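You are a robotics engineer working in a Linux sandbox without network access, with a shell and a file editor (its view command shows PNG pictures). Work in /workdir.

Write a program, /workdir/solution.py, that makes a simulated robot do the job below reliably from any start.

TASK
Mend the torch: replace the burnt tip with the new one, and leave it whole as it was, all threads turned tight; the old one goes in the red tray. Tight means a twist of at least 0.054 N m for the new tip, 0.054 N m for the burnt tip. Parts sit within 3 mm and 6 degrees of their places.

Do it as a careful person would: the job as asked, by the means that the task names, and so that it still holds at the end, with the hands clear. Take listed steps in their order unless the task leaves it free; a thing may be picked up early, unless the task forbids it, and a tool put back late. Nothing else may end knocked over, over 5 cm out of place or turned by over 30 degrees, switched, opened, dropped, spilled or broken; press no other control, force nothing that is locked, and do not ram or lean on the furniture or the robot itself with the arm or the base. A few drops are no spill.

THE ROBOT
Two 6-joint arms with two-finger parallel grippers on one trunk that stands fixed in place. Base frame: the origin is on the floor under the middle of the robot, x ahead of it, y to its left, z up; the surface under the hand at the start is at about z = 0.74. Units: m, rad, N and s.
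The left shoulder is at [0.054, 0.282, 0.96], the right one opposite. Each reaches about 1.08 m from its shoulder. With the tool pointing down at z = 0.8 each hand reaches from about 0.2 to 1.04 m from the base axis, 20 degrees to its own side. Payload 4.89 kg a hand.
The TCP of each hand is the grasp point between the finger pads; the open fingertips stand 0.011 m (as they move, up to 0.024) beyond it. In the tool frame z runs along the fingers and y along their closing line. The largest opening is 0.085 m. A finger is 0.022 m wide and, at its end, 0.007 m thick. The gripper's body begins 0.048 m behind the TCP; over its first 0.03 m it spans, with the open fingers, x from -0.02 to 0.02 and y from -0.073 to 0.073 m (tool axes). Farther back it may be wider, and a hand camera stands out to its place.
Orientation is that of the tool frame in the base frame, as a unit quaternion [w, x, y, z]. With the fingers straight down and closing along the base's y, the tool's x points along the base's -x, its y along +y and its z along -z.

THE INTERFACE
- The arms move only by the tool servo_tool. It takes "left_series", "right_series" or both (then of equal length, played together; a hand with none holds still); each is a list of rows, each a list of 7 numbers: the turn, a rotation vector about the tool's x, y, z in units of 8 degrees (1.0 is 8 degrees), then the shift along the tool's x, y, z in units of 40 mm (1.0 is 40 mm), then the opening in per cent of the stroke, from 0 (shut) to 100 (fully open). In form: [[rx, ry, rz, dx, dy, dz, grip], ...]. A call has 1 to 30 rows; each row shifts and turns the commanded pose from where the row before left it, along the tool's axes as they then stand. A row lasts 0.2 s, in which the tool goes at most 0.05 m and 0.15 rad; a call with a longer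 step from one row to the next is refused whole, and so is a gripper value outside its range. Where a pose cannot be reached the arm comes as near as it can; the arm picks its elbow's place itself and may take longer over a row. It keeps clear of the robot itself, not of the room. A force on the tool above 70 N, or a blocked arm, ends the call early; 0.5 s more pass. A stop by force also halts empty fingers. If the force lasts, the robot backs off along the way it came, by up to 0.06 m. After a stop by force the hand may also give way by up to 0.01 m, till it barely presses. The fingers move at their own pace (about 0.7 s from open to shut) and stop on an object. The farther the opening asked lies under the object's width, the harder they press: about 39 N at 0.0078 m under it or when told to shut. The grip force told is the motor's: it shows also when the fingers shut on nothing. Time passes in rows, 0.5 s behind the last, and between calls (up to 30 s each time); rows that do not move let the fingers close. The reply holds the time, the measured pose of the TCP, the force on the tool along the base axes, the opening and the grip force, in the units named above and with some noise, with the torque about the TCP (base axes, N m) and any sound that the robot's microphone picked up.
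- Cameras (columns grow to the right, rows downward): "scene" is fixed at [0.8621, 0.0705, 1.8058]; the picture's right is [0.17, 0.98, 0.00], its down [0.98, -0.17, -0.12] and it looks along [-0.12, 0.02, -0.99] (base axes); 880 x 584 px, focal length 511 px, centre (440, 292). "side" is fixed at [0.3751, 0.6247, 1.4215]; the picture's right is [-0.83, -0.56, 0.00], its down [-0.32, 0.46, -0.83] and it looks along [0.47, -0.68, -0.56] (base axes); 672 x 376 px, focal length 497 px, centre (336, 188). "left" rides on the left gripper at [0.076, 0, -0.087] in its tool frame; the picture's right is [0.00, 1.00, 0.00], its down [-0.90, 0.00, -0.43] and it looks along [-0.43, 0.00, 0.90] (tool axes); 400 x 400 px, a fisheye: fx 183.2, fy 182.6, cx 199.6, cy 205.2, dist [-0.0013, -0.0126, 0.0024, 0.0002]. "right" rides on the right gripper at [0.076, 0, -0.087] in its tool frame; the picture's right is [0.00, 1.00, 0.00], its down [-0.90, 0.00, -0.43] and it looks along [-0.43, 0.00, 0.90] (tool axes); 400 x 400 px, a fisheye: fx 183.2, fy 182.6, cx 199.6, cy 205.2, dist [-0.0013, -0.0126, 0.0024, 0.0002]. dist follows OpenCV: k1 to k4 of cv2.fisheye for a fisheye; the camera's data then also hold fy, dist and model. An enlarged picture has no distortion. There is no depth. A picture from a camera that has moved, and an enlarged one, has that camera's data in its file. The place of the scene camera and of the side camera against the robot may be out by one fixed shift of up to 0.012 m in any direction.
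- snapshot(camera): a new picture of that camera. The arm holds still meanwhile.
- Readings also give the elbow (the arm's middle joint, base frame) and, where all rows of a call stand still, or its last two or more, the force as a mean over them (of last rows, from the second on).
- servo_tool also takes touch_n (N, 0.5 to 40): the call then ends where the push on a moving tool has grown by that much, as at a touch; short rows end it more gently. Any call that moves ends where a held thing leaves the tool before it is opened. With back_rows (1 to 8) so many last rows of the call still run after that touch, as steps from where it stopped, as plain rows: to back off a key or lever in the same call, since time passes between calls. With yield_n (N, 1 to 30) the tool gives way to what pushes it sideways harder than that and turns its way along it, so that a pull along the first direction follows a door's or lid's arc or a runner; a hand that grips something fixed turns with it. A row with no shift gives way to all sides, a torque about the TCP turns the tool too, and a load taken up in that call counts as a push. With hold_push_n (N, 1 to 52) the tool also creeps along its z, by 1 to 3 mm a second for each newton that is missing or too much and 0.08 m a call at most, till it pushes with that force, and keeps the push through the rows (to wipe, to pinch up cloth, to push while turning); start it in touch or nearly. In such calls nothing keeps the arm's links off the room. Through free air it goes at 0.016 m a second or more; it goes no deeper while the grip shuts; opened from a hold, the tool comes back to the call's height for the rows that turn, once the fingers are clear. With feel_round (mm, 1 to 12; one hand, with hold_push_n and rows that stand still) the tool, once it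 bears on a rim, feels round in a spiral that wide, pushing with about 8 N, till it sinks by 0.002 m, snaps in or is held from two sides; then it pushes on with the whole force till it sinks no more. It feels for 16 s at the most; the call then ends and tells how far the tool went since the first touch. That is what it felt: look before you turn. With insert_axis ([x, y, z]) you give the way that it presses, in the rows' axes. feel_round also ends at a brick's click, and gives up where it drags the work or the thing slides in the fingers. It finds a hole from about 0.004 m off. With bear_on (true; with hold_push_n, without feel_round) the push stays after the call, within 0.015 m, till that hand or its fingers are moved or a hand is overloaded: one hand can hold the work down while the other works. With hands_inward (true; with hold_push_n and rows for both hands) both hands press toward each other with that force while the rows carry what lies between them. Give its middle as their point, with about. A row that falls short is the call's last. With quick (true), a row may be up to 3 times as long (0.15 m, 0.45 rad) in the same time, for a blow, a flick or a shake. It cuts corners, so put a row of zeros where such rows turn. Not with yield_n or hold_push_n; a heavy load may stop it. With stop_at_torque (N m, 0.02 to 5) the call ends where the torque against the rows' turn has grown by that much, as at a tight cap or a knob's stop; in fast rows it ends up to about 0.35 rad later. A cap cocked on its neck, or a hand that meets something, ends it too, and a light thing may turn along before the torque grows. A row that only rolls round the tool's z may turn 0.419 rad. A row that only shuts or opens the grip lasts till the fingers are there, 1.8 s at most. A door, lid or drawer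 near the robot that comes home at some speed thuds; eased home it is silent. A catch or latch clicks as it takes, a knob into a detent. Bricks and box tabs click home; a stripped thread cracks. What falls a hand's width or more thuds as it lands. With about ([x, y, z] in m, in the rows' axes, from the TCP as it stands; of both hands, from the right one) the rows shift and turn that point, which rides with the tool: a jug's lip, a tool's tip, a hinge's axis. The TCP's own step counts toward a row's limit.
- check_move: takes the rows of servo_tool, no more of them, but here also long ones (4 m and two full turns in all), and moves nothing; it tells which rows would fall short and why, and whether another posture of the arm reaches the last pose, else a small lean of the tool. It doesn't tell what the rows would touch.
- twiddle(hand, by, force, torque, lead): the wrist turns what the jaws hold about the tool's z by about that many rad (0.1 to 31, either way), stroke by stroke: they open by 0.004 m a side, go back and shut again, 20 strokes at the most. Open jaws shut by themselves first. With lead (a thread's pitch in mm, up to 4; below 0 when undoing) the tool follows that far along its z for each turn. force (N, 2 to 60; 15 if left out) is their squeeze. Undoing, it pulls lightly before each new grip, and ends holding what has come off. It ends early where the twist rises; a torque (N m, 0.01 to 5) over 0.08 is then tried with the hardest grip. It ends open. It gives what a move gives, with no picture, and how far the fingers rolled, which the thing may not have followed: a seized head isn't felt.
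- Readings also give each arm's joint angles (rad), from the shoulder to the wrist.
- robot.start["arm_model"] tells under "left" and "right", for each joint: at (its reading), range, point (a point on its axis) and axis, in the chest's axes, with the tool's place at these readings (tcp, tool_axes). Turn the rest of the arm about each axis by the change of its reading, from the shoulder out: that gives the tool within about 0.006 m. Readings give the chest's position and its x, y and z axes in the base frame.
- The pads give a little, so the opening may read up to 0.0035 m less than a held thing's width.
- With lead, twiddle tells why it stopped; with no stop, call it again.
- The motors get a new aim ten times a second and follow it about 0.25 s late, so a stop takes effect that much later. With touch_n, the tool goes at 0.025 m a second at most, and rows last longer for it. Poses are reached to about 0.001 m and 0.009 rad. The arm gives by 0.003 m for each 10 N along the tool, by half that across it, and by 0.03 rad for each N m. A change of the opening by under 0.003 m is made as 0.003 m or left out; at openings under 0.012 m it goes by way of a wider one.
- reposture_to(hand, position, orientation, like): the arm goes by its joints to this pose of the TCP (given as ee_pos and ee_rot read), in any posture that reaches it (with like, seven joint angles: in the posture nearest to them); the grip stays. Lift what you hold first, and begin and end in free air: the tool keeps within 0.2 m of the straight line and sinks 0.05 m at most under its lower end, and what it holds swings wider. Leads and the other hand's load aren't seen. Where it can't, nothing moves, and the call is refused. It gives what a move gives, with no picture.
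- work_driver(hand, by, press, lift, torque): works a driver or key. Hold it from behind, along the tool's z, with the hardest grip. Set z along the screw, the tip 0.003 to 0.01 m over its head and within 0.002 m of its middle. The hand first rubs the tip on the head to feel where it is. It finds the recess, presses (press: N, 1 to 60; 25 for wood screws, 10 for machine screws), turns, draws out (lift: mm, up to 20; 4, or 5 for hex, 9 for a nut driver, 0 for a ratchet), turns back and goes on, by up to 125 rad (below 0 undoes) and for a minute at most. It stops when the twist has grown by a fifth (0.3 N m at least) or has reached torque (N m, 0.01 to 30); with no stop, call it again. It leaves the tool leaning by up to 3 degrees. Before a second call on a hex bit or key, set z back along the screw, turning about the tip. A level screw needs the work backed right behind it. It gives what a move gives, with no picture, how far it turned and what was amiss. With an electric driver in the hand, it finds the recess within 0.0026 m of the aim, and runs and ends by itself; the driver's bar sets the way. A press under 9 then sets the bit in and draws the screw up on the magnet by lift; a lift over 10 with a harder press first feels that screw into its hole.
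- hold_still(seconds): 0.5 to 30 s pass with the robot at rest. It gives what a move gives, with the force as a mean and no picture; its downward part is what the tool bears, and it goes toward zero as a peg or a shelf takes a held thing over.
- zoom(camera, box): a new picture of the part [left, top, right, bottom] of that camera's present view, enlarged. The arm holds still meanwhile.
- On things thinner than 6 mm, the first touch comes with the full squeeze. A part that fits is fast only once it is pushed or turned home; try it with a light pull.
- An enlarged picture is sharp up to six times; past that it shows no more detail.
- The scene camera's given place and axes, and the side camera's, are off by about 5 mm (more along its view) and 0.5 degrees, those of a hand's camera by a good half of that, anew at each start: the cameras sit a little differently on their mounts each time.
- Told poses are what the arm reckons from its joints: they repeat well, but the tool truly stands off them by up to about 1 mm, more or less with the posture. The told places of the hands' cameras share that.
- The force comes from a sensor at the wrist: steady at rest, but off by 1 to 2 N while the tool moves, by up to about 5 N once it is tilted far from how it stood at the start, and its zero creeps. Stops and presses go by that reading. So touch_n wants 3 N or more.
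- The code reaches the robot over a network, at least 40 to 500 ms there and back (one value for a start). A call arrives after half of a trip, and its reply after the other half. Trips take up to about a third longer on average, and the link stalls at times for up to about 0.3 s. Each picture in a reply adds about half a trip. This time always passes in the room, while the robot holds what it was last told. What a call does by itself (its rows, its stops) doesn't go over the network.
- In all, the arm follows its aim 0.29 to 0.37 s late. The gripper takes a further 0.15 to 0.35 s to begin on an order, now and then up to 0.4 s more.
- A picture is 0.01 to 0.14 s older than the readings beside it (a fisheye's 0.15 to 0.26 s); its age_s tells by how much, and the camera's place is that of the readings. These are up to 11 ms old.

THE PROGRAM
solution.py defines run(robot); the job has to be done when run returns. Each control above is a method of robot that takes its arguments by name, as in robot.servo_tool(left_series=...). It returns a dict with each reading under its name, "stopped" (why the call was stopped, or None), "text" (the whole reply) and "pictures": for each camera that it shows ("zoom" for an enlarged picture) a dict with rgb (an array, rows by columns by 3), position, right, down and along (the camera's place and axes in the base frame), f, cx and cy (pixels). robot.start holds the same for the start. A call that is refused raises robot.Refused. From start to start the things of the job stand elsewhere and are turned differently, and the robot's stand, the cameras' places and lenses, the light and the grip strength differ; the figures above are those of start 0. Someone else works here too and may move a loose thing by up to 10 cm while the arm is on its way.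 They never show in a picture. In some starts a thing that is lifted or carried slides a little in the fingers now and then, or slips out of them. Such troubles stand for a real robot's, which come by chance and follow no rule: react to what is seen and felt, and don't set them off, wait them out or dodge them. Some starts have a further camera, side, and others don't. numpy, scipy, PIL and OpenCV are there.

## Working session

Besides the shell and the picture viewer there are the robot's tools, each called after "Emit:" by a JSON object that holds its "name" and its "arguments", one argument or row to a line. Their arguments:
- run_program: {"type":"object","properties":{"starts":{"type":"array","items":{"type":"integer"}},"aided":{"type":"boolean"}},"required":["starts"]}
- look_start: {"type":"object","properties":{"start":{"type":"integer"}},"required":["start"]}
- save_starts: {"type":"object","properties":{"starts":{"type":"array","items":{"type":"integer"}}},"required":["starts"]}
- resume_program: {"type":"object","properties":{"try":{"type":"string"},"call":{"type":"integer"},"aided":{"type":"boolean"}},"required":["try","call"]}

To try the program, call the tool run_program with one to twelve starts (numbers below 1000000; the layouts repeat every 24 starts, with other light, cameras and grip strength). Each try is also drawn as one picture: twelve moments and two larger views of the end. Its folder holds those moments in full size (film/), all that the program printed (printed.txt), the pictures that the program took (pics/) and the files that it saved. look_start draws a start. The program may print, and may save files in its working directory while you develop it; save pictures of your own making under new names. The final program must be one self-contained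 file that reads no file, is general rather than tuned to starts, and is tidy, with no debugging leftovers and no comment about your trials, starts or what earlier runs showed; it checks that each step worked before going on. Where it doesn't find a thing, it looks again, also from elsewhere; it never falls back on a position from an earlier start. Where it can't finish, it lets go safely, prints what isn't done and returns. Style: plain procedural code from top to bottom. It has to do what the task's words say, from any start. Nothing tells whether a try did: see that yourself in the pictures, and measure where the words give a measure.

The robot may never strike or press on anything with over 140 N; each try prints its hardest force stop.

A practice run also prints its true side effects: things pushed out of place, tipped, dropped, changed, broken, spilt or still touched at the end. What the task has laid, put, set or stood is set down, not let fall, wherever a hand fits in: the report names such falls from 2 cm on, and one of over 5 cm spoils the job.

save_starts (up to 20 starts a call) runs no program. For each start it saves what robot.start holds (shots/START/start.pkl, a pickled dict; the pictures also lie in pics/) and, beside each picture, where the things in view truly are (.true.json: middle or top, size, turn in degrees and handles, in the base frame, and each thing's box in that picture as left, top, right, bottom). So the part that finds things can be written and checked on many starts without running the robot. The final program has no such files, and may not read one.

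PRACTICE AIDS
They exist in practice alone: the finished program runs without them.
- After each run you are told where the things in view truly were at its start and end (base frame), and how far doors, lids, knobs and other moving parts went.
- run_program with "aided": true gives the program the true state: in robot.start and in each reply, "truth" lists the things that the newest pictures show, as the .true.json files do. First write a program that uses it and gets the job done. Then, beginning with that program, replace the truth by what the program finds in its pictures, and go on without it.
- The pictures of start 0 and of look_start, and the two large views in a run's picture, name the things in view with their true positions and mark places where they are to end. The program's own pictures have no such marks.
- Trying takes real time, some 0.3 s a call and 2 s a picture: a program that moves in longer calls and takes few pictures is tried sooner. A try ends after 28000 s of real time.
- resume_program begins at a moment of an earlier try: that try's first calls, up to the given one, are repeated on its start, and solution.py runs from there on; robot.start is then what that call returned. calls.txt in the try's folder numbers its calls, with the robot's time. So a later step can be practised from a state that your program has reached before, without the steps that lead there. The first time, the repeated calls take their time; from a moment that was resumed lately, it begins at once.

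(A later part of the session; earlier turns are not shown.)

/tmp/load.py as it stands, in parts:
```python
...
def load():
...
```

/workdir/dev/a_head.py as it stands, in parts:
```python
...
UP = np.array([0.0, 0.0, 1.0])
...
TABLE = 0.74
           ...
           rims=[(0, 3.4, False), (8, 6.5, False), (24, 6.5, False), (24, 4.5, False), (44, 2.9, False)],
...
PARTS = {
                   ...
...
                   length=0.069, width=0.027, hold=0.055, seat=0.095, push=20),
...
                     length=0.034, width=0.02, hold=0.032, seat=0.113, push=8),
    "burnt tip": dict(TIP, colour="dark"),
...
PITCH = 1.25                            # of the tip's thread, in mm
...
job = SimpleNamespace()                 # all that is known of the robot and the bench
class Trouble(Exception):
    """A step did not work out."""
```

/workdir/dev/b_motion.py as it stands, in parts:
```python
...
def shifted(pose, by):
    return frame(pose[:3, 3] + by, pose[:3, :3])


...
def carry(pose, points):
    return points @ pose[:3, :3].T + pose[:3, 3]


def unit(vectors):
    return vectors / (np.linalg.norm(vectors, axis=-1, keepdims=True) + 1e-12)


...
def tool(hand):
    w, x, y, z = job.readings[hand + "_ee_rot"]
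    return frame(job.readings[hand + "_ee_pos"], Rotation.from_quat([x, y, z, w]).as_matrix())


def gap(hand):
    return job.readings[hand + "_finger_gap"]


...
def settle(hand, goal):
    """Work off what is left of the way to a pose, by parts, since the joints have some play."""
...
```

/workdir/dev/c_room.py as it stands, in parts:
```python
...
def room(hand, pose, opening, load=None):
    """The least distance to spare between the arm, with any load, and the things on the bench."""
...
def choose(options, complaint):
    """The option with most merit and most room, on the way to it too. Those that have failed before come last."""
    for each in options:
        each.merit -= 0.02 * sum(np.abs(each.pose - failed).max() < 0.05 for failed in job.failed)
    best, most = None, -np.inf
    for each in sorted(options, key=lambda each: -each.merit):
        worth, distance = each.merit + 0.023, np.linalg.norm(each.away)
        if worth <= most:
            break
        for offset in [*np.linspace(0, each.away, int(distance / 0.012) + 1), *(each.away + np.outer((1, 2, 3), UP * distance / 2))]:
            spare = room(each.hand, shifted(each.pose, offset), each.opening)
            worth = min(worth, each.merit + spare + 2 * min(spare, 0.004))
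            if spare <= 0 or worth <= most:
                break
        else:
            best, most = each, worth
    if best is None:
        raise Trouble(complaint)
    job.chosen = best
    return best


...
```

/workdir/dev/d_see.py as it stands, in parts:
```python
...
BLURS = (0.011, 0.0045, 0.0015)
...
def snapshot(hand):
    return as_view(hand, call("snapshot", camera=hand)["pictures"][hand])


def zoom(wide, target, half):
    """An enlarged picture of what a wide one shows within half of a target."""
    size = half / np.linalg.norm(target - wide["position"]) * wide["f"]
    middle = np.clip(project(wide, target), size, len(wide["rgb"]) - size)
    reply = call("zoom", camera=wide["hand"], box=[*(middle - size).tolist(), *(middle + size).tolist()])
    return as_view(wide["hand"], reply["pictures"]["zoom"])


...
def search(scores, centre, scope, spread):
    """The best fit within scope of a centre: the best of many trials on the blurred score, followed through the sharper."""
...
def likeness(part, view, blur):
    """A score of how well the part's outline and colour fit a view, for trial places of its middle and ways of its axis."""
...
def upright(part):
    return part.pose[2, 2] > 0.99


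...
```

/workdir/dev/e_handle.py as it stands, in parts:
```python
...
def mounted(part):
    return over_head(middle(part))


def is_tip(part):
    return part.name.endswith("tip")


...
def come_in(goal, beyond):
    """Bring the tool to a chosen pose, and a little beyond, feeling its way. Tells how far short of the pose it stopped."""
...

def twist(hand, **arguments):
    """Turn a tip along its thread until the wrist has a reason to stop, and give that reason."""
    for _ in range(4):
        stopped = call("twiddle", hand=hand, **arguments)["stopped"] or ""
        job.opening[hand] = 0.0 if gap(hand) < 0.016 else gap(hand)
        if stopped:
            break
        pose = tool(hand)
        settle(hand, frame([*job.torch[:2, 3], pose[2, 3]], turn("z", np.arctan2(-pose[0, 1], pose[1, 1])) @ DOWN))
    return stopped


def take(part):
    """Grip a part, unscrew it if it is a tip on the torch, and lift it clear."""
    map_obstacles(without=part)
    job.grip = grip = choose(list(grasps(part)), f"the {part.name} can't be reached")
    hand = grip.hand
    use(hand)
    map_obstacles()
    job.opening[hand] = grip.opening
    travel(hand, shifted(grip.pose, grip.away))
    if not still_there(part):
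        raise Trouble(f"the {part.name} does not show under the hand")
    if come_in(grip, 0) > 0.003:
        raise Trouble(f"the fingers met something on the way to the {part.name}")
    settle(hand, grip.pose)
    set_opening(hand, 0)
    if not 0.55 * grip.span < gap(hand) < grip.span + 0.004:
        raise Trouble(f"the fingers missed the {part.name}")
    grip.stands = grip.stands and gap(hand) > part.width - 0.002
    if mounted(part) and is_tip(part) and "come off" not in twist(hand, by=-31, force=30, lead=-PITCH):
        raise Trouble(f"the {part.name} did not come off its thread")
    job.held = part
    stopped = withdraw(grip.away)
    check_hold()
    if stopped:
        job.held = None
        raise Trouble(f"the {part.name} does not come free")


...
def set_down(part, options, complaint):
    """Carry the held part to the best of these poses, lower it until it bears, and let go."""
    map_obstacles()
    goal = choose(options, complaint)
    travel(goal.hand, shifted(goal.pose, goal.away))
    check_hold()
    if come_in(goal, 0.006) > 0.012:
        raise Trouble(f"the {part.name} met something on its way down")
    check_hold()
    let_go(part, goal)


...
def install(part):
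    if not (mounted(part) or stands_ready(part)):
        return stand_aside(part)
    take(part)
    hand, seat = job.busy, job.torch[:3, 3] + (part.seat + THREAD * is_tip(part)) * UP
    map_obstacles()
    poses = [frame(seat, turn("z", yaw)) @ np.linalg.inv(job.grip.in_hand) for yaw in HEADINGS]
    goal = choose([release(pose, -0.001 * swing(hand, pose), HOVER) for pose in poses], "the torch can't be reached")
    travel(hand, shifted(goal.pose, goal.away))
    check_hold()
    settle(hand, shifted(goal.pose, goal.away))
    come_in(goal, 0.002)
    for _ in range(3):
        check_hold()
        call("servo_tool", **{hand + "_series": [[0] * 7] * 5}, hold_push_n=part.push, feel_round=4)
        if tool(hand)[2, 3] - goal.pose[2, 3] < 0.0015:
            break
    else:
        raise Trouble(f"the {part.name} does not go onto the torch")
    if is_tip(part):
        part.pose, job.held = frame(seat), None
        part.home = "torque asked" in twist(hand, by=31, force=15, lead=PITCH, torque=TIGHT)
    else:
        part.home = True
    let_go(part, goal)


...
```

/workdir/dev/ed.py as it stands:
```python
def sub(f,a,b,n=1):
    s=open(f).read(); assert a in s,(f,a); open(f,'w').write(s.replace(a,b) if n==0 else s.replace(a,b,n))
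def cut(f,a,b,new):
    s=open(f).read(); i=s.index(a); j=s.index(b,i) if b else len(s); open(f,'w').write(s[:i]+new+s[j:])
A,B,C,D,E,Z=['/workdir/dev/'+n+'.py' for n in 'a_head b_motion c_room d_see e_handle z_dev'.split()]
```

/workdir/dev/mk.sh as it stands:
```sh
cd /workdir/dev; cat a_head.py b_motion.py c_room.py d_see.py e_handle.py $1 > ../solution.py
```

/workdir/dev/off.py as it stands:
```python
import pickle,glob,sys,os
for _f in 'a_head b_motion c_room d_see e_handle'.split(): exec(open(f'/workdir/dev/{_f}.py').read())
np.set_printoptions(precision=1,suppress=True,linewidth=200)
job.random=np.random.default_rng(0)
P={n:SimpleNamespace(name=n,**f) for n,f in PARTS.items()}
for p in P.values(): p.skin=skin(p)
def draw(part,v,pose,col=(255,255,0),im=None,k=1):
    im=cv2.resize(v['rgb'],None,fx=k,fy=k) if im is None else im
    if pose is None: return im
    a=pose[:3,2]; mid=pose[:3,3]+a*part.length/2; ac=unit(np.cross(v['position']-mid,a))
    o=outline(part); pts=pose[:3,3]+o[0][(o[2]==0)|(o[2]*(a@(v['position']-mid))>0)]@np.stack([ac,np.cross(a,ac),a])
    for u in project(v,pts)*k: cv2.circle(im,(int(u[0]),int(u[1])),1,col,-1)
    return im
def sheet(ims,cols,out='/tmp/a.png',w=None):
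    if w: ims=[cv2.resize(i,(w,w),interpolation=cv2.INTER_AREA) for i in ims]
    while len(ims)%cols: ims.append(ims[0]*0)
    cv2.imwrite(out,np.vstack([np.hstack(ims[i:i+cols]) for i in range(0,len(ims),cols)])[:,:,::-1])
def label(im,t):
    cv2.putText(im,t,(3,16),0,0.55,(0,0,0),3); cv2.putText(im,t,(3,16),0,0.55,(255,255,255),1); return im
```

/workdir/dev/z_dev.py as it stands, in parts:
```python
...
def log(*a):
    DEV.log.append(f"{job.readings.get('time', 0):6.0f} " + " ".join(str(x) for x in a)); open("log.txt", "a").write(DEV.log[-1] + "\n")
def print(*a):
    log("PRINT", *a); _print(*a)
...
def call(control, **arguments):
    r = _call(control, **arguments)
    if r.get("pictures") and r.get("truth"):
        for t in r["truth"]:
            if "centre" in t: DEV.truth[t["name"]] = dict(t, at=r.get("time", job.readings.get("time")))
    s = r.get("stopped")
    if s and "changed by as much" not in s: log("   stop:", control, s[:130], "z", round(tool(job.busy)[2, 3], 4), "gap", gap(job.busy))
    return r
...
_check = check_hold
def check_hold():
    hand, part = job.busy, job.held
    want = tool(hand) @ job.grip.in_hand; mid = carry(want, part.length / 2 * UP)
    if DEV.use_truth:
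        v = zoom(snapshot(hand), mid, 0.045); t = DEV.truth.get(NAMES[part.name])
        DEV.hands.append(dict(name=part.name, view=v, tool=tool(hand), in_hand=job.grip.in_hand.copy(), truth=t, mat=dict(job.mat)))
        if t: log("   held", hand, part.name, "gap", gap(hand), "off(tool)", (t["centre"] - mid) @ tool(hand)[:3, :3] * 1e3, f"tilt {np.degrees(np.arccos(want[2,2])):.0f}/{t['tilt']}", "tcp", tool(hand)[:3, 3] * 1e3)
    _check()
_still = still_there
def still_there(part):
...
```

```bash
cd /workdir; cut -c1-170 runs/019_start21/log.txt | head -60; head -14 runs/019_start6/log.txt; head -14 runs/019_start5/log.txt; grep -h BAD runs/019*/log.txt
```

```text
    24 survey 0
   110 head True right moved [ 1.5 -1.5] mount [ 5.5  2.1 -8.4] + [-1.  -0.7 -0.5] err [-0.5  0.5]
   124 fit new tip 1.00 err [0.1 1.  0.5] yaw 35/35.0 tilt 90/90 at [795.  93. 746.]
   124 take new tip
   124    grip right span 0.012 open 0.028 stands False room 10.2 away [ 0.  0. 50.] axis in hand [-87.8  -0.   47.9] cpu 0
   132    there 1.04
   147    held right new tip gap 0.0141 off(tool) [ 0.9 -0.3  0.3] tilt 90/90 tcp [790.1  90.  818.5]
   147 put_aside new tip
   153    held right new tip gap 0.0125 off(tool) [ 1.2 -0.4  0.7] tilt 90/90 tcp [623.9 -62.6 819. ]
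   162    held right new tip gap 0.0125 off(tool) [0.4 0.1 0.5] tilt 90/90 tcp [624.6 -63.2 769.5]
   176 fit new tip 0.99 err [-0.4  0.3  0.5] yaw 29/119.0 tilt 90/90 at [628. -57. 746.]
   176 take new tip
   176    grip right span 0.012 open 0.028 stands True room 7.1 away [ 0.  0. 50.] axis in hand [-71.1  -0.  -70.3] cpu 0
   186    there 1.00
   198    stop: servo_tool stopped in row 10 (right hand): the held thing left the tool; the commanded pose is now the measured one z 0.807 gap 0.0
   198    held right new tip gap 0.0 off(tool) [-26.8  79.8  31. ] tilt 90/90 tcp [633.7 -53.  807. ]
   198 PRINT Trying again: the new tip is no longer in the fingers
   212 fit new tip 0.06 err [ 23.6 -51.5   0.5] yaw 86/-143.0 tilt 90/90 at [586.  12. 746.]
   212    FIT BAD
   212 survey 0
   284 fit new tip 0.93 err [-0.6  0.7  0.5] yaw 30/-143.0 tilt 90/90 at [586.  12. 746.]
   284 take new tip
   284    grip right span 0.012 open 0.028 stands True room 29.2 away [ 0.  0. 50.] axis in hand [-71.1  -0.  -70.3] cpu 0
   296    there 1.02
   312    held right new tip gap 0.0141 off(tool) [-0.7  0.3  1.1] tilt 90/90 tcp [591.8  16.8 816.5]
   312 put_aside new tip
   324    held right new tip gap 0.0141 off(tool) [-0.7 -0.3  0.3] tilt 0/0 tcp [612.7 -70.3 820.2]
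   330    held right new tip gap 0.0141 off(tool) [0.  0.2 0. ] tilt 0/0 tcp [612.5 -70.3 769.5]
   345 fit new tip 0.94 err [0.2 0.8 0. ] yaw 180/30.0 tilt 0/0 at [630. -60. 762.]
   358 fit shroud 1.17 err [-0.3  0.6 -0.7] yaw 180/-90.0 tilt 0/0 at [785. -80. 870.]
   358 take shroud
   358    grip right span 0.027 open 0.043 stands True room 8.8 away [ 0.  0. 80.] axis in hand [   0.   -0. -100.] cpu 0
   364    there 1.17
   377    held right shroud gap 0.0269 off(tool) [-0.3 -0.2 15. ] tilt 0/0 tcp [784.7 -79.6 969.5]
   377 put_aside shroud
   385    held right shroud gap 0.0272 off(tool) [-1.6  0.9 14.9] tilt 0/7 tcp [ 629.2 -179.1  845.4]
   388 PRINT Trying again: the shroud met something on its way down
   390 put_aside shroud
   396    held right shroud gap 0.0272 off(tool) [-1.2  0.5 15.1] tilt 0/5 tcp [ 630.  -180.   845.6]
   399 PRINT Trying again: the shroud met something on its way down
   401 put_aside shroud
   408    held right shroud gap 0.0272 off(tool) [-2.1  0.2 15.2] tilt 0/4 tcp [ 629.8 -180.   845.7]
   411 PRINT Trying again: the shroud met something on its way down
   413 put_aside shroud
   419    held right shroud gap 0.0269 off(tool) [-1.2  0.5 14.3] tilt 0/4 tcp [ 630.2 -179.7  845.8]
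   422 PRINT Trying again: the shroud met something on its way down
   424 put_aside shroud
   431    held right shroud gap 0.0269 off(tool) [-1.5 -0.1 14.9] tilt 0/4 tcp [ 630.2 -180.2  846.4]
   434 PRINT Trying again: the shroud met something on its way down
   436 put_aside shroud
   445    held right shroud gap 0.0269 off(tool) [-1.6 -0.1 14.8] tilt 0/4 tcp [ 630.4 -180.   846.3]
   448 PRINT Trying again: the shroud met something on its way down
   451 put_aside shroud
   457    held right shroud gap 0.0269 off(tool) [-1.6  0.2 14.5] tilt 0/3 tcp [ 629.8 -179.9  846. ]
   460 PRINT Trying again: the shroud met something on its way down
   462 put_aside shroud
   469    held right shroud gap 0.0269 off(tool) [-0.7  0.4 14.1] tilt 0/2 tcp [ 630.1 -179.8  846.6]
   472 PRINT Trying again: the shroud met something on its way down
   475 put_aside shroud
   481    held right shroud gap 0.0269 off(tool) [-0.2  0.6 14.5] tilt 0/1 tcp [ 629.6 -180.3  846. ]
    28 survey 0
   119 head True left moved [ 0.5 -2.5] mount [-0.1  1.3  6.5] + [-1.8 -0.  -0.9] err [-0.5 -0.5]
   141 fit new tip 0.95 err [-0.6 -0.3 -0.1] yaw -66/-10.0 tilt 90/90 at [875. -20. 754.]
   141 take new tip
   141    grip right span 0.044 open 0.06 stands False room 2.1 away [ 0.  0. 50.] axis in hand [-27.5 -96.1   2.5] cpu 11
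   177    there 0.43
   192    held right new tip gap 0.0437 off(tool) [-0.4  0.4  1.2] tilt 90/90 tcp [877.  -20.1 822.6]
   192 put_aside new tip
   201    held right new tip gap 0.0437 off(tool) [-0.9 -0.   0.4] tilt 90/89 tcp [692.6  61.5 815.7]
   213    held right new tip gap 0.0437 off(tool) [-0.6 -0.   0.8] tilt 90/89 tcp [692.8  60.6 765.2]
   249 fit new tip 1.00 err [-0.5 -0.   0.5] yaw -60/-60.0 tilt 90/90 at [691.  60. 746.]
   249 take new tip
   249    grip right span 0.012 open 0.028 stands True room 25.7 away [ 0.  0. 50.] axis in hand [-71.1  -0.  -70.3] cpu 0
   275    there 0.98
    25 survey 0
   102 head True left moved [-0.9 -1.4] mount [2.  0.3 0.2] + [-1.1 -0.  -0.5] err [ 0.1 -0.4]
   115 fit new tip 1.02 err [ 0.3 -0.3 -0. ] yaw -40/140.0 tilt 75/75 at [736. -65. 750.]
   115 take new tip
   115    grip left span 0.012 open 0.029 stands False room 0.3 away [ 0.  0. 50.] axis in hand [-92.7  -0.   37.6] cpu 10
   133    there 1.00
   147    held left new tip gap 0.0129 off(tool) [1.2 0.7 2.6] tilt 75/75 tcp [728.  -58.9 817.2]
   147 put_aside new tip
   153    held left new tip gap 0.0129 off(tool) [1.8 0.4 2.8] tilt 90/91 tcp [627.    1.2 820.5]
   161    held left new tip gap 0.0129 off(tool) [1.6 0.6 2.7] tilt 90/91 tcp [626.7   2.1 772.3]
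   175 fit new tip 0.98 err [-0.3 -0.4  0.5] yaw -29/-29.0 tilt 90/90 at [629.  -1. 746.]
   175 take new tip
   175    grip right span 0.012 open 0.028 stands True room 8.9 away [ 0.  0. 50.] axis in hand [-71.1  -0.  -70.3] cpu 0
   199    there 0.99
   212    FIT BAD
```

```bash
cd /workdir; cat > dev/showhand.py <<'E'
exec(open('/workdir/dev/off.py').read())
D=pickle.load(open(sys.argv[1]+'/dev.pkl','rb')); idx=[int(i) for i in sys.argv[2:]] or range(len(D['hands']))
sheet([label(draw(P[D['hands'][i]['name']],D['hands'][i]['view'],D['hands'][i]['tool']@D['hands'][i]['in_hand']),f"{i} {D['hands'][i]['name']}") for i in idx],4)
E
python dev/showhand.py runs/019_start21 0 1 2 3 4 5 6 7 8 9 10 11
```

```text
(no output)
```

View /tmp/a.png

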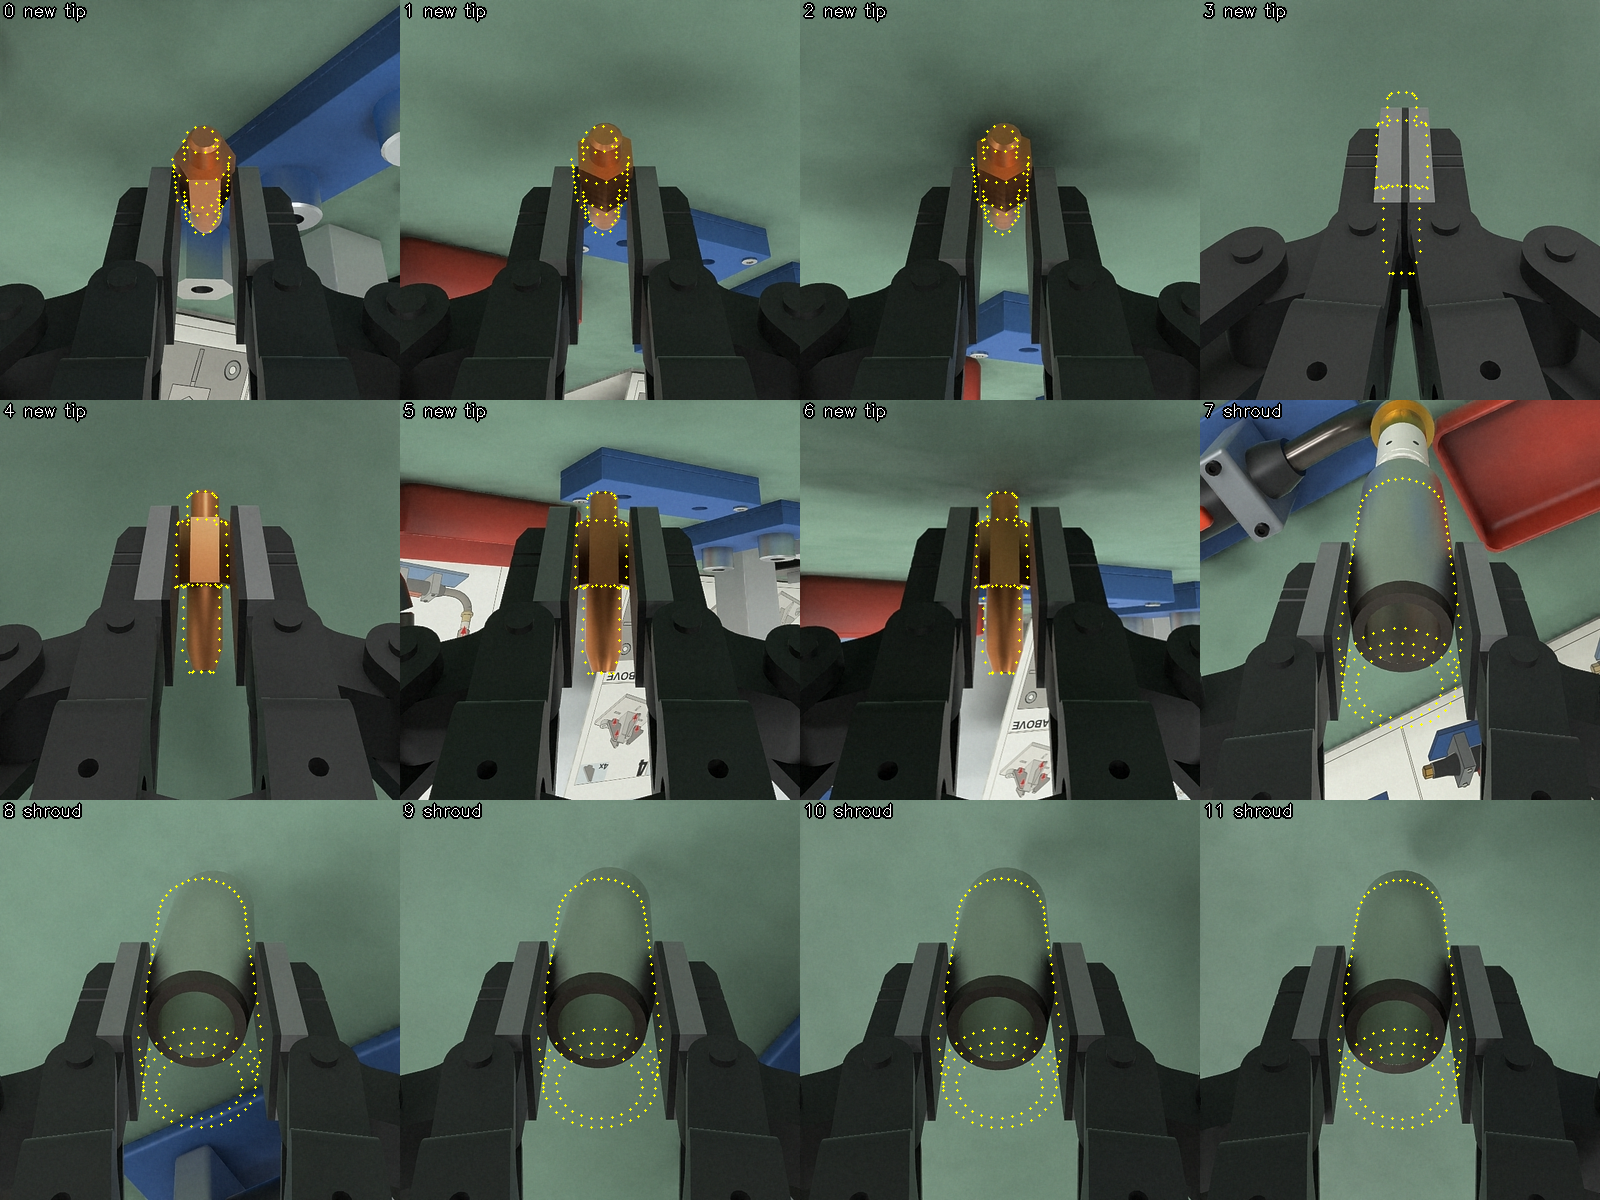

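```bash
cd /workdir; python - <<'E'
exec(open('/workdir/dev/ed.py').read())
sub(A,"hold=0.055","hold=0.042"); sub(A,"hold=0.032","hold=0.03")
cut(C,"        worth, distance = each.merit","            spare = room(each.hand",'''        worth, distance = each.merit + 0.023, np.linalg.norm(each.away)
        if worth <= most:
            break
        climb_out = [each.away + lift * UP for lift in (0.025, 0.05, 0.075) if distance and each.pose[2, 3] < TABLE + 0.07]
        for offset in [*np.linspace(0, each.away, int(distance / 0.012) + 1), *climb_out]:
''')
cut(E,'def check_hold','def twist','''def apparent_slide(part):
    """How much lower than thought, and how far tilted, a part held from above shows between the fingers."""
    pose = tool(job.busy)
    centre = carry(pose @ job.grip.in_hand, part.length / 2 * UP)
    view = zoom(snapshot(job.busy), centre, 0.045)
    scores = [lambda trials, single=likeness(part, view, blur):
              single(centre + np.c_[0 * trials[:, 0], trials[:, 1::-1]] @ pose[:3, :3].T, np.outer(trials[:, 2], pose[:3, 0]) - pose[:3, 2])
              for blur in BLURS]
    (slide, _, tilt), score = search(scores, [0.005, 0, 0], [0.015, 0.002, 0], [0.002, 0.001, 0])
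    return slide, score


def check_hold():
    """Make sure that the part is still in the fingers, and note if it has slid in them."""
    part, grip = job.held, job.grip
    if gap(job.busy) < 0.4 * part.width:
        raise Trouble(f"the {part.name} is no longer in the fingers")
    if grip.from_above:
        slide, score = apparent_slide(part)
        if score > 0.7 * part.sure and abs(slide - grip.bias) > 0.001:
            grip.in_hand[2, 3] += slide - grip.bias


''')
sub(E,"    if mounted(part) and is_tip(part) and \"come off\" not in twist(hand, by=-31, force=30, lead=-PITCH):\n        raise Trouble(f\"the {part.name} did not come off its thread\")\n",
"    grip.from_above = upright(part)\n    if grip.from_above:\n        grip.bias = apparent_slide(part)[0]\n    if mounted(part) and is_tip(part) and \"come off\" not in twist(hand, by=-31, force=30, lead=-PITCH):\n        raise Trouble(f\"the {part.name} did not come off its thread\")\n")
sub(E,"come_in(goal, 0.006) > 0.012","come_in(goal, 0.006) > 0.025")
cut(E,"    check_hold()\n    settle(hand, shifted(goal.pose","    else:\n        raise Trouble(f\"the {part.name} does not go",'''    check_hold()
    settle(hand, shifted(goal.pose, goal.away))
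    come_in(goal, 0.002)
    for _ in range(3):
        call("servo_tool", **{hand + "_series": [[0] * 7] * 5}, hold_push_n=part.push, feel_round=4)
        check_hold()
        if (tool(hand) @ job.grip.in_hand)[2, 3] < seat[2] + 0.0015:
            break
''')
sub(Z,"_still = still_there",'''_slide = apparent_slide
def apparent_slide(part):
    s = _slide(part); log(f"   slide {s[0] * 1e3:.1f} score {s[1]:.2f} bias {getattr(job.grip, 'bias', 0) * 1e3:.1f}"); return s
_still = still_there''')
E
sh dev/mk.sh z_dev.py; cat > /tmp/h1.py <<'E'
exec(open('/workdir/dev/off.py').read())
for r in sys.argv[1:]:
    D=pickle.load(open(r+'/dev.pkl','rb'))
    for i,h in enumerate(D['hands']):
        if abs(h['in_hand'][2,2])<.99 or not h['truth']: continue
        part=P[h['name']]; pose=h['tool']; job.mat=h['mat']; view=h['view']; centre=carry(pose@h['in_hand'],part.length/2*UP)
        scores = [lambda trials, single=likeness(part, view, blur):
              single(centre + np.c_[0 * trials[:, 0], trials[:, 1::-1]] @ pose[:3, :3].T, unit(np.outer(trials[:, 2], pose[:3, 0]) - pose[:3, 2]))
              for blur in BLURS]
        a,s=search(scores, [0.005, 0, 0], [0.015, 0.002, 0], [0.002, 0.001, 0]); b,s2=search(scores, [0.005, 0, 0], [0.015, 0.002, 0.1], [0.002, 0.001, 0.05])
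        print(r[-7:],i,h['name'],'true',(h['truth']['centre']-centre)@pose[:3,:3]*1e3,h['truth']['tilt'],round(np.degrees(np.arccos(-pose[2,2]))),'| est',a[:2]*1e3,round(s,2),'|',b[:2]*1e3,round(np.degrees(b[2])),round(s2,2))
E
python /tmp/h1.py runs/019_start21 runs/018_start2 runs/017_start10 | awk 'NR<4 || NR>10'
```

```text
start21 7 shroud true [-0.3 -0.2 15. ] 0 0 | est [13.3 -2.7] 0.55 | [ 8.7 -2.8] 7 0.73
start21 8 shroud true [-1.6  0.9 14.9] 7 0 | est [16.4 -3.3] 0.69 | [11.2 -3.2] 9 0.73
start21 9 shroud true [-1.2  0.5 15.1] 5 0 | est [15.4 -3.5] 0.61 | [12.  -3.3] 8 0.67
start21 17 shroud true [-1.1  0.4 13.9] 1 0 | est [13.4  0.3] 0.6 | [12.6  0.4] 1 0.62
start21 18 shroud true [-0.8  0.3 14. ] 1 0 | est [13.5 -0. ] 0.59 | [12.8  0. ] 1 0.61
start21 19 shroud true [-0.7 -0.1 14.3] 1 0 | est [14.3 -0.3] 0.6 | [13.5 -0.2] 1 0.63
start21 20 shroud true [-0.2  0.2 14.1] 1 0 | est [13.9  0.2] 0.61 | [13.   0.3] 1 0.64
_start2 6 shroud true [ 1.7  0.3 -0.7] 0 0 | est [0.3 0. ] 0.6 | [1.4 2.5] -8 0.56
_start2 7 shroud true [ 1.7  0.5 -0.9] 0 0 | est [-1.5  2. ] 0.52 | [-0.8  2.1] -1 0.53
_start2 8 shroud true [ 1.1  0.1 -1.2] 0 0 | est [ 0.1 -0. ] 0.6 | [-0.2  2.2] -2 0.56
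_start2 9 diffuser true [ 0.8  0.4 -0.9] 0 0 | est [-1.4 -1.2] 0.73 | [-1.  -1.2] 1 0.73
_start2 10 diffuser true [ 0.9  0.3 -1.9] 0 0 | est [-0.4 -2.5] 0.62 | [-0.4 -2.4] 12 0.67
_start2 11 diffuser true [ 1.1 -0.3 -1.2] 0 0 | est [ 1.8 -3.1] 0.68 | [ 1.3 -3.1] 7 0.71
_start2 12 burnt tip true [0.5 0.3 0.7] 0 0 | est [ 2.2 -0.8] 0.74 | [ 2.8 -0.8] -2 0.77
_start2 13 burnt tip true [1.3 0.5 0.2] 29 29 | est [ 1.8 -0.7] 0.79 | [ 2.1 -0.7] -1 0.79
_start2 14 burnt tip true [ 1.2  0.6 -0. ] 29 29 | est [ 1. -1.] 0.72 | [ 1.3 -1. ] -2 0.73
_start2 15 new tip true [-0.2 -0.6 -0.5] 1 0 | est [0.9 0.3] 0.94 | [1.1 0.3] -1 0.95
_start2 16 new tip true [-0.2  0.9 -0. ] 1 0 | est [ 0.7 -0.9] 1.01 | [ 1.  -0.9] -1 1.02
_start2 17 new tip true [-0.4  0.4  0.5] 0 0 | est [ 0.9 -0.8] 1.02 | [ 1.5 -0.9] -2 1.04
_start2 18 diffuser true [ 1.7 -0.   0.5] 0 0 | est [ 0.7 -0.7] 0.77 | [ 0.5 -0.8] 1 0.78
_start2 19 diffuser true [ 1.2 -0.6  0.1] 0 0 | est [ 0.8 -0.9] 0.84 | [ 0.6 -0.8] 0 0.84
_start2 20 diffuser true [ 1.9 -0.2  0. ] 0 0 | est [ 0.2 -0.8] 0.8 | [ 0.3 -0.8] 0 0.8
_start2 21 shroud true [ 1.6 -0.7  0.4] 0 0 | est [-3.3  2.9] 0.49 | [0.6 2. ] -3 0.51
_start2 22 shroud true [ 1.9 -0.2  0. ] 0 0 | est [1.1 0. ] 0.62 | [1. 0.] 0 0.62
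_start2 23 shroud true [ 1.6 -0.4 -0.3] 0 0 | est [0.9 0.2] 0.66 | [0.8 0.2] 0 0.66
start10 6 shroud true [ 0.9 -0.   0.5] 0 0 | est [-0.6  0.1] 0.61 | [-2.7  3.2] -3 0.57
start10 7 shroud true [ 0.8 -0.3  0.2] 0 0 | est [-2.5  2.9] 0.54 | [-2.6  2.9] 1 0.55
start10 8 shroud true [ 0.3 -0.7 -0.4] 0 0 | est [-0.4 -0.2] 0.6 | [ 2.2 -2.6] -14 0.57
start10 9 diffuser true [ 0.9 -0.4 -0.3] 0 0 | est [-0.4 -0.1] 0.77 | [0.8 1.9] 9 0.69
start10 10 diffuser true [ 0.9 -0.8 -0.8] 0 0 | est [-0.8  0.1] 0.7 | [0.8 1.8] 8 0.61
start10 11 diffuser true [ 1.3  0.  -0.5] 0 0 | est [-0.5  0.2] 0.64 | [-0.5  0.2] 0 0.64
start10 12 burnt tip true [1.4 0.7 1.4] 0 0 | est [ 3.  -0.5] 0.75 | [ 3.2 -0.5] -2 0.76
start10 13 burnt tip true [1.2 1.3 1.7] 29 29 | est [ 2.  -0.4] 0.75 | [ 1.9 -0.4] 1 0.75
start10 14 burnt tip true [0.8 0.9 1.1] 29 28 | est [ 2.5 -0.7] 0.58 | [-1.1 -2.7] 15 0.66
start10 15 new tip true [ 0.6 -0.9  0.3] 0 0 | est [-0.3 -0.4] 0.96 | [ 0.1 -0.4] -1 0.97
start10 16 new tip true [-0.1  0.7 -0.3] 0 0 | est [ 0.4 -0.1] 1.02 | [ 0.6 -0.1] -1 1.04
start10 17 new tip true [-0.1  0.4  0.5] 0 0 | est [ 1.1 -0. ] 0.99 | [ 1.6 -0.1] -2 1.0
start10 18 diffuser true [-0.9 -0.6 -0.3] 0 0 | est [-1.7  2.4] 0.72 | [1.8 2.4] 6 0.76
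start10 19 diffuser true [-1.   0.8 -1.3] 0 0 | est [-1.7  0.5] 0.71 | [-1.4  0.5] -1 0.71
start10 20 diffuser true [-1.  -0.1 -1. ] 0 0 | est [-1.9  0.4] 0.61 | [-0.   2.3] 5 0.55
start10 21 shroud true [-0.8  0.5 -0.4] 0 0 | est [-0.6  0.3] 0.59 | [-0.5  0.3] 0 0.59
start10 22 shroud true [-1.1  0.2  0.8] 0 0 | est [-0.  0.] 0.61 | [ 0.2 -0. ] 0 0.62
start10 23 shroud true [-0.7 -0.4  0.8] 0 0 | est [ 0.  -0.1] 0.61 | [ 0.3 -0.1] -1 0.62
```

```bash
cd /workdir; cat > /tmp/h2.py <<'E'
exec(open('/workdir/dev/off.py').read())
import re
for r in sys.argv[1:]:
    D=pickle.load(open(r+'/dev.pkl','rb')); m=re.search(r'head True (\w+).*\+ \[(.*?)\]',open(r+'/log.txt').read()); add=np.array(m[2].split(),float)/1e3
    out={}
    for i,h in enumerate(D['hands']):
        if abs(h['in_hand'][2,2])<.99 or not h['truth']: continue
        part=P[h['name']]; pose=h['tool']; job.mat=h['mat']; view=dict(h['view']); view['position']=view['position']-pose[:3,:3]@add; centre=carry(pose@h['in_hand'],part.length/2*UP)
        z=np.arange(-.008,.025,.00025); s=np.mean([likeness(part,view,b)(centre+np.outer(z,pose[:3,2]),-pose[:3,2]) for b in BLURS[1:]],0)
        k=s.argmax(); t=(h['truth']['centre']-centre)@pose[:3,:3]*1e3
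        out.setdefault(h['name'],[]).append(f"{t[2]-1.0*t[0]:.1f}>{z[k]*1e3:.1f}({s[k]:.2f}/{s[abs(z-z[k])>.003].max():.2f})")
    for n in out: print(r[-7:],n,*out[n][:9])
E
python /tmp/h2.py runs/019_start21 runs/018_start2 runs/017_start10 runs/018_start4 runs/019_start0 runs/019_start12
```

```text
start21 shroud 15.3>18.0(0.41/0.39) 16.5>18.5(0.38/0.35) 16.3>18.0(0.40/0.36) 17.2>17.8(0.43/0.34) 15.5>17.3(0.47/0.41) 16.4>17.3(0.48/0.39) 16.4>18.8(0.31/0.30) 16.1>15.3(0.33/0.32) 14.8>14.0(0.37/0.35)
_start2 shroud -2.4>0.5(0.53/0.37) -2.6>0.3(0.51/0.33) -2.4>0.5(0.55/0.37) -1.2>1.3(0.49/0.29) -1.9>1.5(0.58/0.38) -1.9>1.3(0.55/0.40)
_start2 diffuser -1.7>0.0(0.67/0.53) -2.8>-0.7(0.63/0.49) -2.3>0.3(0.72/0.58) -1.2>1.3(0.73/0.57) -1.1>1.5(0.78/0.62) -1.9>1.3(0.71/0.56)
_start2 burnt tip 0.1>3.0(0.70/0.57) -1.0>2.3(0.76/0.62) -1.2>1.5(0.64/0.54)
_start2 new tip -0.3>1.0(0.85/0.74) 0.2>1.3(0.88/0.82) 0.9>2.0(0.89/0.86)
start10 shroud -0.5>1.3(0.56/0.36) -0.6>0.5(0.54/0.31) -0.7>1.5(0.59/0.32) 0.4>1.3(0.48/0.37) 1.9>1.8(0.58/0.38) 1.5>2.0(0.61/0.35)
start10 diffuser -1.2>1.8(0.73/0.60) -1.7>1.3(0.67/0.54) -1.8>1.8(0.64/0.51) 0.6>1.3(0.71/0.61) -0.3>1.0(0.63/0.58) 0.0>0.5(0.59/0.53)
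start10 burnt tip -0.0>5.0(0.71/0.58) 0.5>4.3(0.79/0.70) 0.3>4.3(0.60/0.54)
start10 new tip -0.3>1.8(0.95/0.83) -0.2>2.5(0.99/0.87) 0.5>3.0(0.97/0.90)
_start4 shroud -0.2>2.8(0.49/0.33) -0.4>2.8(0.49/0.31) -1.0>2.0(0.57/0.34) -0.1>2.0(0.59/0.42) -0.3>1.3(0.61/0.40) 0.7>1.3(0.61/0.39)
_start4 diffuser -0.9>2.5(0.77/0.62) -1.2>1.5(0.58/0.46) -1.5>2.0(0.60/0.46) -0.6>3.5(0.78/0.60) -1.4>3.0(0.71/0.59) -0.2>4.0(0.69/0.59)
_start4 burnt tip 0.9>2.3(0.71/0.55) 1.3>2.3(0.73/0.57) 0.6>2.3(0.59/0.43)
_start4 new tip 0.8>2.5(1.04/0.86) 0.2>2.3(1.00/0.83) 0.8>2.3(0.99/0.90)
_start0 shroud -0.6>2.3(0.65/0.38) -1.0>1.5(0.63/0.37) -0.9>2.3(0.61/0.42)
_start0 diffuser -1.3>2.3(0.77/0.63) -1.7>1.5(0.56/0.43) -1.3>2.0(0.66/0.50)
start12 shroud 1.3>3.0(0.52/0.44) 0.7>3.0(0.60/0.39) 0.0>3.0(0.50/0.42)
start12 diffuser 1.6>3.0(0.70/0.58) 0.7>3.0(0.64/0.52) 0.8>3.3(0.65/0.50)
```

```bash
cd /workdir; cat dev/mk.sh; wc -l dev/*.py; cat dev/a_head.py dev/b_motion.py
```

```text
cd /workdir/dev; cat a_head.py b_motion.py c_room.py d_see.py e_handle.py $1 > ../solution.py
   52 dev/a_head.py
  143 dev/b_motion.py
  165 dev/c_room.py
  367 dev/d_see.py
   38 dev/e1.py
   23 dev/e2.py
   20 dev/e3.py
   35 dev/e4.py
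   26 dev/e5.py
   16 dev/e6.py
   25 dev/e7.py
  332 dev/e_handle.py
    5 dev/ed.py
   62 dev/explib.py
   17 dev/lay.py
   19 dev/off.py
  155 dev/p1_motion.py
   95 dev/p2_rough.py
   28 dev/scene.py
    4 dev/showfit.py
    3 dev/showhand.py
   39 dev/vis0.py
   25 dev/x0.py
   85 dev/z_dev.py
 1779 total
"""Replace the burnt tip of a welding torch.

The hand cameras survey the bench. The new tip is stood on end where it can be taken from above; shroud and
diffuser are lifted off and stood aside; the burnt tip is unscrewed and laid in the red tray; then the new tip,
the diffuser and the shroud go onto the torch. Every part is looked at before it is taken and after it is let go.
"""
from itertools import product
from types import SimpleNamespace

import cv2
import numpy as np
from scipy import ndimage
from scipy.spatial import cKDTree
from scipy.spatial.transform import Rotation

UP = np.array([0.0, 0.0, 1.0])
DOWN = np.diag([-1.0, 1.0, -1.0])       # tool axes with the fingers straight down
SIDE = {"left": 1, "right": -1}
STROKE = 0.085
CAMERA = np.array([0.076, 0.0, -0.087])
TABLE = 0.74
HEADINGS = np.radians(np.arange(0, 360, 30))

# A part's frame has its origin at the foot and z along the part.
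#   profile: (height, radius) in mm          rims: (height, radius, is it a bore) of the circles that show, in mm
#   coloured: the stretch that has the colour, in mm        sure: the least likeness at which it counts as seen
#   hold: the TCP's height over the foot when it is taken from above
#   seat: the foot's height over the bench when it is on the torch        push: the force that seats it
TIP = dict(profile=[(0, 3.2), (0.6, 3.75), (8, 3.75), (8, 6.5), (24, 6.5), (24, 4.5), (39, 4.5), (44, 2.9)],
           rims=[(0, 3.4, False), (8, 6.5, False), (24, 6.5, False), (24, 4.5, False), (44, 2.9, False)],
           coloured=(2, 42), sure=0.55, length=0.044, width=0.012, hold=0.035, seat=0.117, push=8)
PARTS = {
    "shroud": dict(profile=[(0, 13.5), (55, 13.5), (69, 11)], colour="dark", coloured=(67, 68.5), sure=0.55,
                   rims=[(0, 13.5, False), (0, 11.2, True), (65.6, 11.6, False), (69, 11, False), (69, 8.4, True)],
                   length=0.069, width=0.027, hold=0.042, seat=0.095, push=20),
    "diffuser": dict(profile=[(0, 10), (34, 10)], colour="white", coloured=(2, 32), sure=0.55,
                     rims=[(0, 10, False), (0, 7.5, True), (28.8, 10, False), (34, 9.9, False), (34, 5.3, True)],
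                     length=0.034, width=0.02, hold=0.03, seat=0.113, push=8),
    "burnt tip": dict(TIP, colour="dark"),
    "new tip": dict(TIP, colour="copper"),
}
PITCH = 1.25                            # of the tip's thread, in mm
THREAD = 0.005                          # how far the tip sinks as it is screwed home
TIGHT = 0.1                             # N m

job = SimpleNamespace()                 # all that is known of the robot and the bench


class Trouble(Exception):
    """A step did not work out."""


# ---------------------------------------------------------------- poses

def turn(axis, angle):
    return Rotation.from_euler(axis, angle).as_matrix()


def frame(position, axes=np.eye(3)):
    pose = np.eye(4)
    pose[:3, :3], pose[:3, 3] = axes, position
    return pose


def shifted(pose, by):
    return frame(pose[:3, 3] + by, pose[:3, :3])


def difference(start, end):
    return end[:3, 3] - start[:3, 3], Rotation.from_matrix(start[:3, :3].T @ end[:3, :3]).as_rotvec()


def carry(pose, points):
    return points @ pose[:3, :3].T + pose[:3, 3]


def unit(vectors):
    return vectors / (np.linalg.norm(vectors, axis=-1, keepdims=True) + 1e-12)


def shoulder(hand):
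    return np.array([0.06, 0.42 * SIDE[hand], 0.96])


def bearing(hand, place):
    x, y, _ = place - shoulder(hand)
    return np.arctan2(y, x)


def posture_of(hand, pose):
    """Arm heading, the wrist's reach and height, and the tool's pitch, lean and roll."""
    wrist = pose[:3, 3] - 0.242 * pose[:3, 2] - shoulder(hand)
    heading = np.arctan2(wrist[1], wrist[0]) + SIDE[hand] * np.arcsin(min(1, 0.134 / np.hypot(*wrist[:2])))
    back = turn("z", -heading)
    (_, _, xz), (yx, yy, yz), (_, _, zz) = back @ pose[:3, :3] @ DOWN
    pitch, lean, roll = np.arctan2(xz, zz), np.arctan2(-yz, np.hypot(yx, yy)), np.arctan2(yx, yy)
    reach, _, height = back @ wrist - 0.1 * np.array([np.cos(pitch), 0, -np.sin(pitch)])
    return np.array([heading, reach, height, pitch, lean, roll])


def pose_of(hand, posture):
    heading, reach, height, pitch, lean, roll = posture
    axes = turn("z", heading) @ turn("YXZ", [pitch, lean, roll]) @ DOWN
    wrist = np.array([reach, -0.134 * SIDE[hand], height]) + 0.1 * turn("y", pitch)[:, 0]
    return frame(shoulder(hand) + turn("z", heading) @ wrist + 0.242 * axes[:, 2], axes)


def reachable(hand, pose):
    heading, reach, height, pitch, lean, roll = posture_of(hand, pose)
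    return (reach > 0.12 and np.hypot(reach, height) < 0.808 and abs(heading) < 1.2
            and abs(pitch) < 1.0 and abs(lean) < 0.9 and abs(roll) < 2.95)


def fingertip(gap):
    """How far the fingertips stand beyond the TCP at this opening."""
    return -0.0334 + np.sqrt(0.0573 ** 2 - (gap / 2 - 0.0064) ** 2)


# ---------------------------------------------------------------- moving

def call(control, **arguments):
    try:
        reply = getattr(job.robot, control)(**arguments)
    except job.robot.Refused as refusal:
        raise Trouble(f"{control} was refused: {refusal}") from refusal
    if "left_ee_pos" in reply:
        job.readings = reply
    return reply


def tool(hand):
    w, x, y, z = job.readings[hand + "_ee_rot"]
    return frame(job.readings[hand + "_ee_pos"], Rotation.from_quat([x, y, z, w]).as_matrix())


def gap(hand):
    return job.readings[hand + "_finger_gap"]


def swing(hand, pose):
    """A measure of how much the arm has to move to get to a pose."""
    return np.abs(posture_of(hand, pose) - posture_of(hand, tool(hand))).sum()


def row(hand, start, end):
    step = np.linalg.inv(start) @ end
    rotation = Rotation.from_matrix(step[:3, :3]).as_rotvec()
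    return [*(rotation / np.radians(8)).tolist(), *(step[:3, 3] / 0.04).tolist(), 100 * job.opening[hand] / STROKE]


def play(hand, poses, **options):
    """Lead the tool through poses, the first of which is where it stands. Tells why it stopped, if it did."""
    rows = [row(hand, a, b) for a, b in zip(poses, poses[1:])]
    for first in range(0, len(rows), 30):
        stopped = call("servo_tool", **{hand + "_series": rows[first:first + 30]}, **options)["stopped"]
        if stopped:
            return stopped
    return None


def line(start, end, step):
    shift, rotation = difference(start, end)
    count = int(max(np.linalg.norm(shift) / step, np.linalg.norm(rotation) / 0.12)) + 1
    return [frame(start[:3, 3] + t * shift, start[:3, :3] @ Rotation.from_rotvec(t * rotation).as_matrix())
            for t in np.linspace(0, 1, count + 1)]


def sweep(hand, start, end):
    """Poses from start to end along the arm's own joints, which keeps within their ranges."""
    a, b = posture_of(hand, start), posture_of(hand, end)
    change = np.abs(b - a)
    distance = 0.9 * change[0] + np.hypot(*change[1:3]) + 0.27 * np.hypot(*change[3:5])
    count = int(max(distance / 0.04, (change[0] + change[5] + np.hypot(*change[3:5])) / 0.14)) + 1
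    return [pose_of(hand, a + t * (b - a)) for t in np.linspace(0, 1, count + 1)]


def move(hand, goal, step=0.02, **options):
    return play(hand, line(tool(hand), goal, step), **options)


def settle(hand, goal):
    """Work off what is left of the way to a pose, by parts, since the joints have some play."""
    for _ in range(3):
        start = tool(hand)
        shift, rotation = difference(start, goal)
        if np.linalg.norm(shift) < 0.0005 and np.linalg.norm(rotation) < 0.008:
            return
        move(hand, frame(start[:3, 3] + 0.6 * shift, start[:3, :3] @ Rotation.from_rotvec(0.6 * rotation).as_matrix()))


def set_opening(hand, width):
    job.opening[hand] = float(width)
    play(hand, [np.eye(4)] * 4)
```

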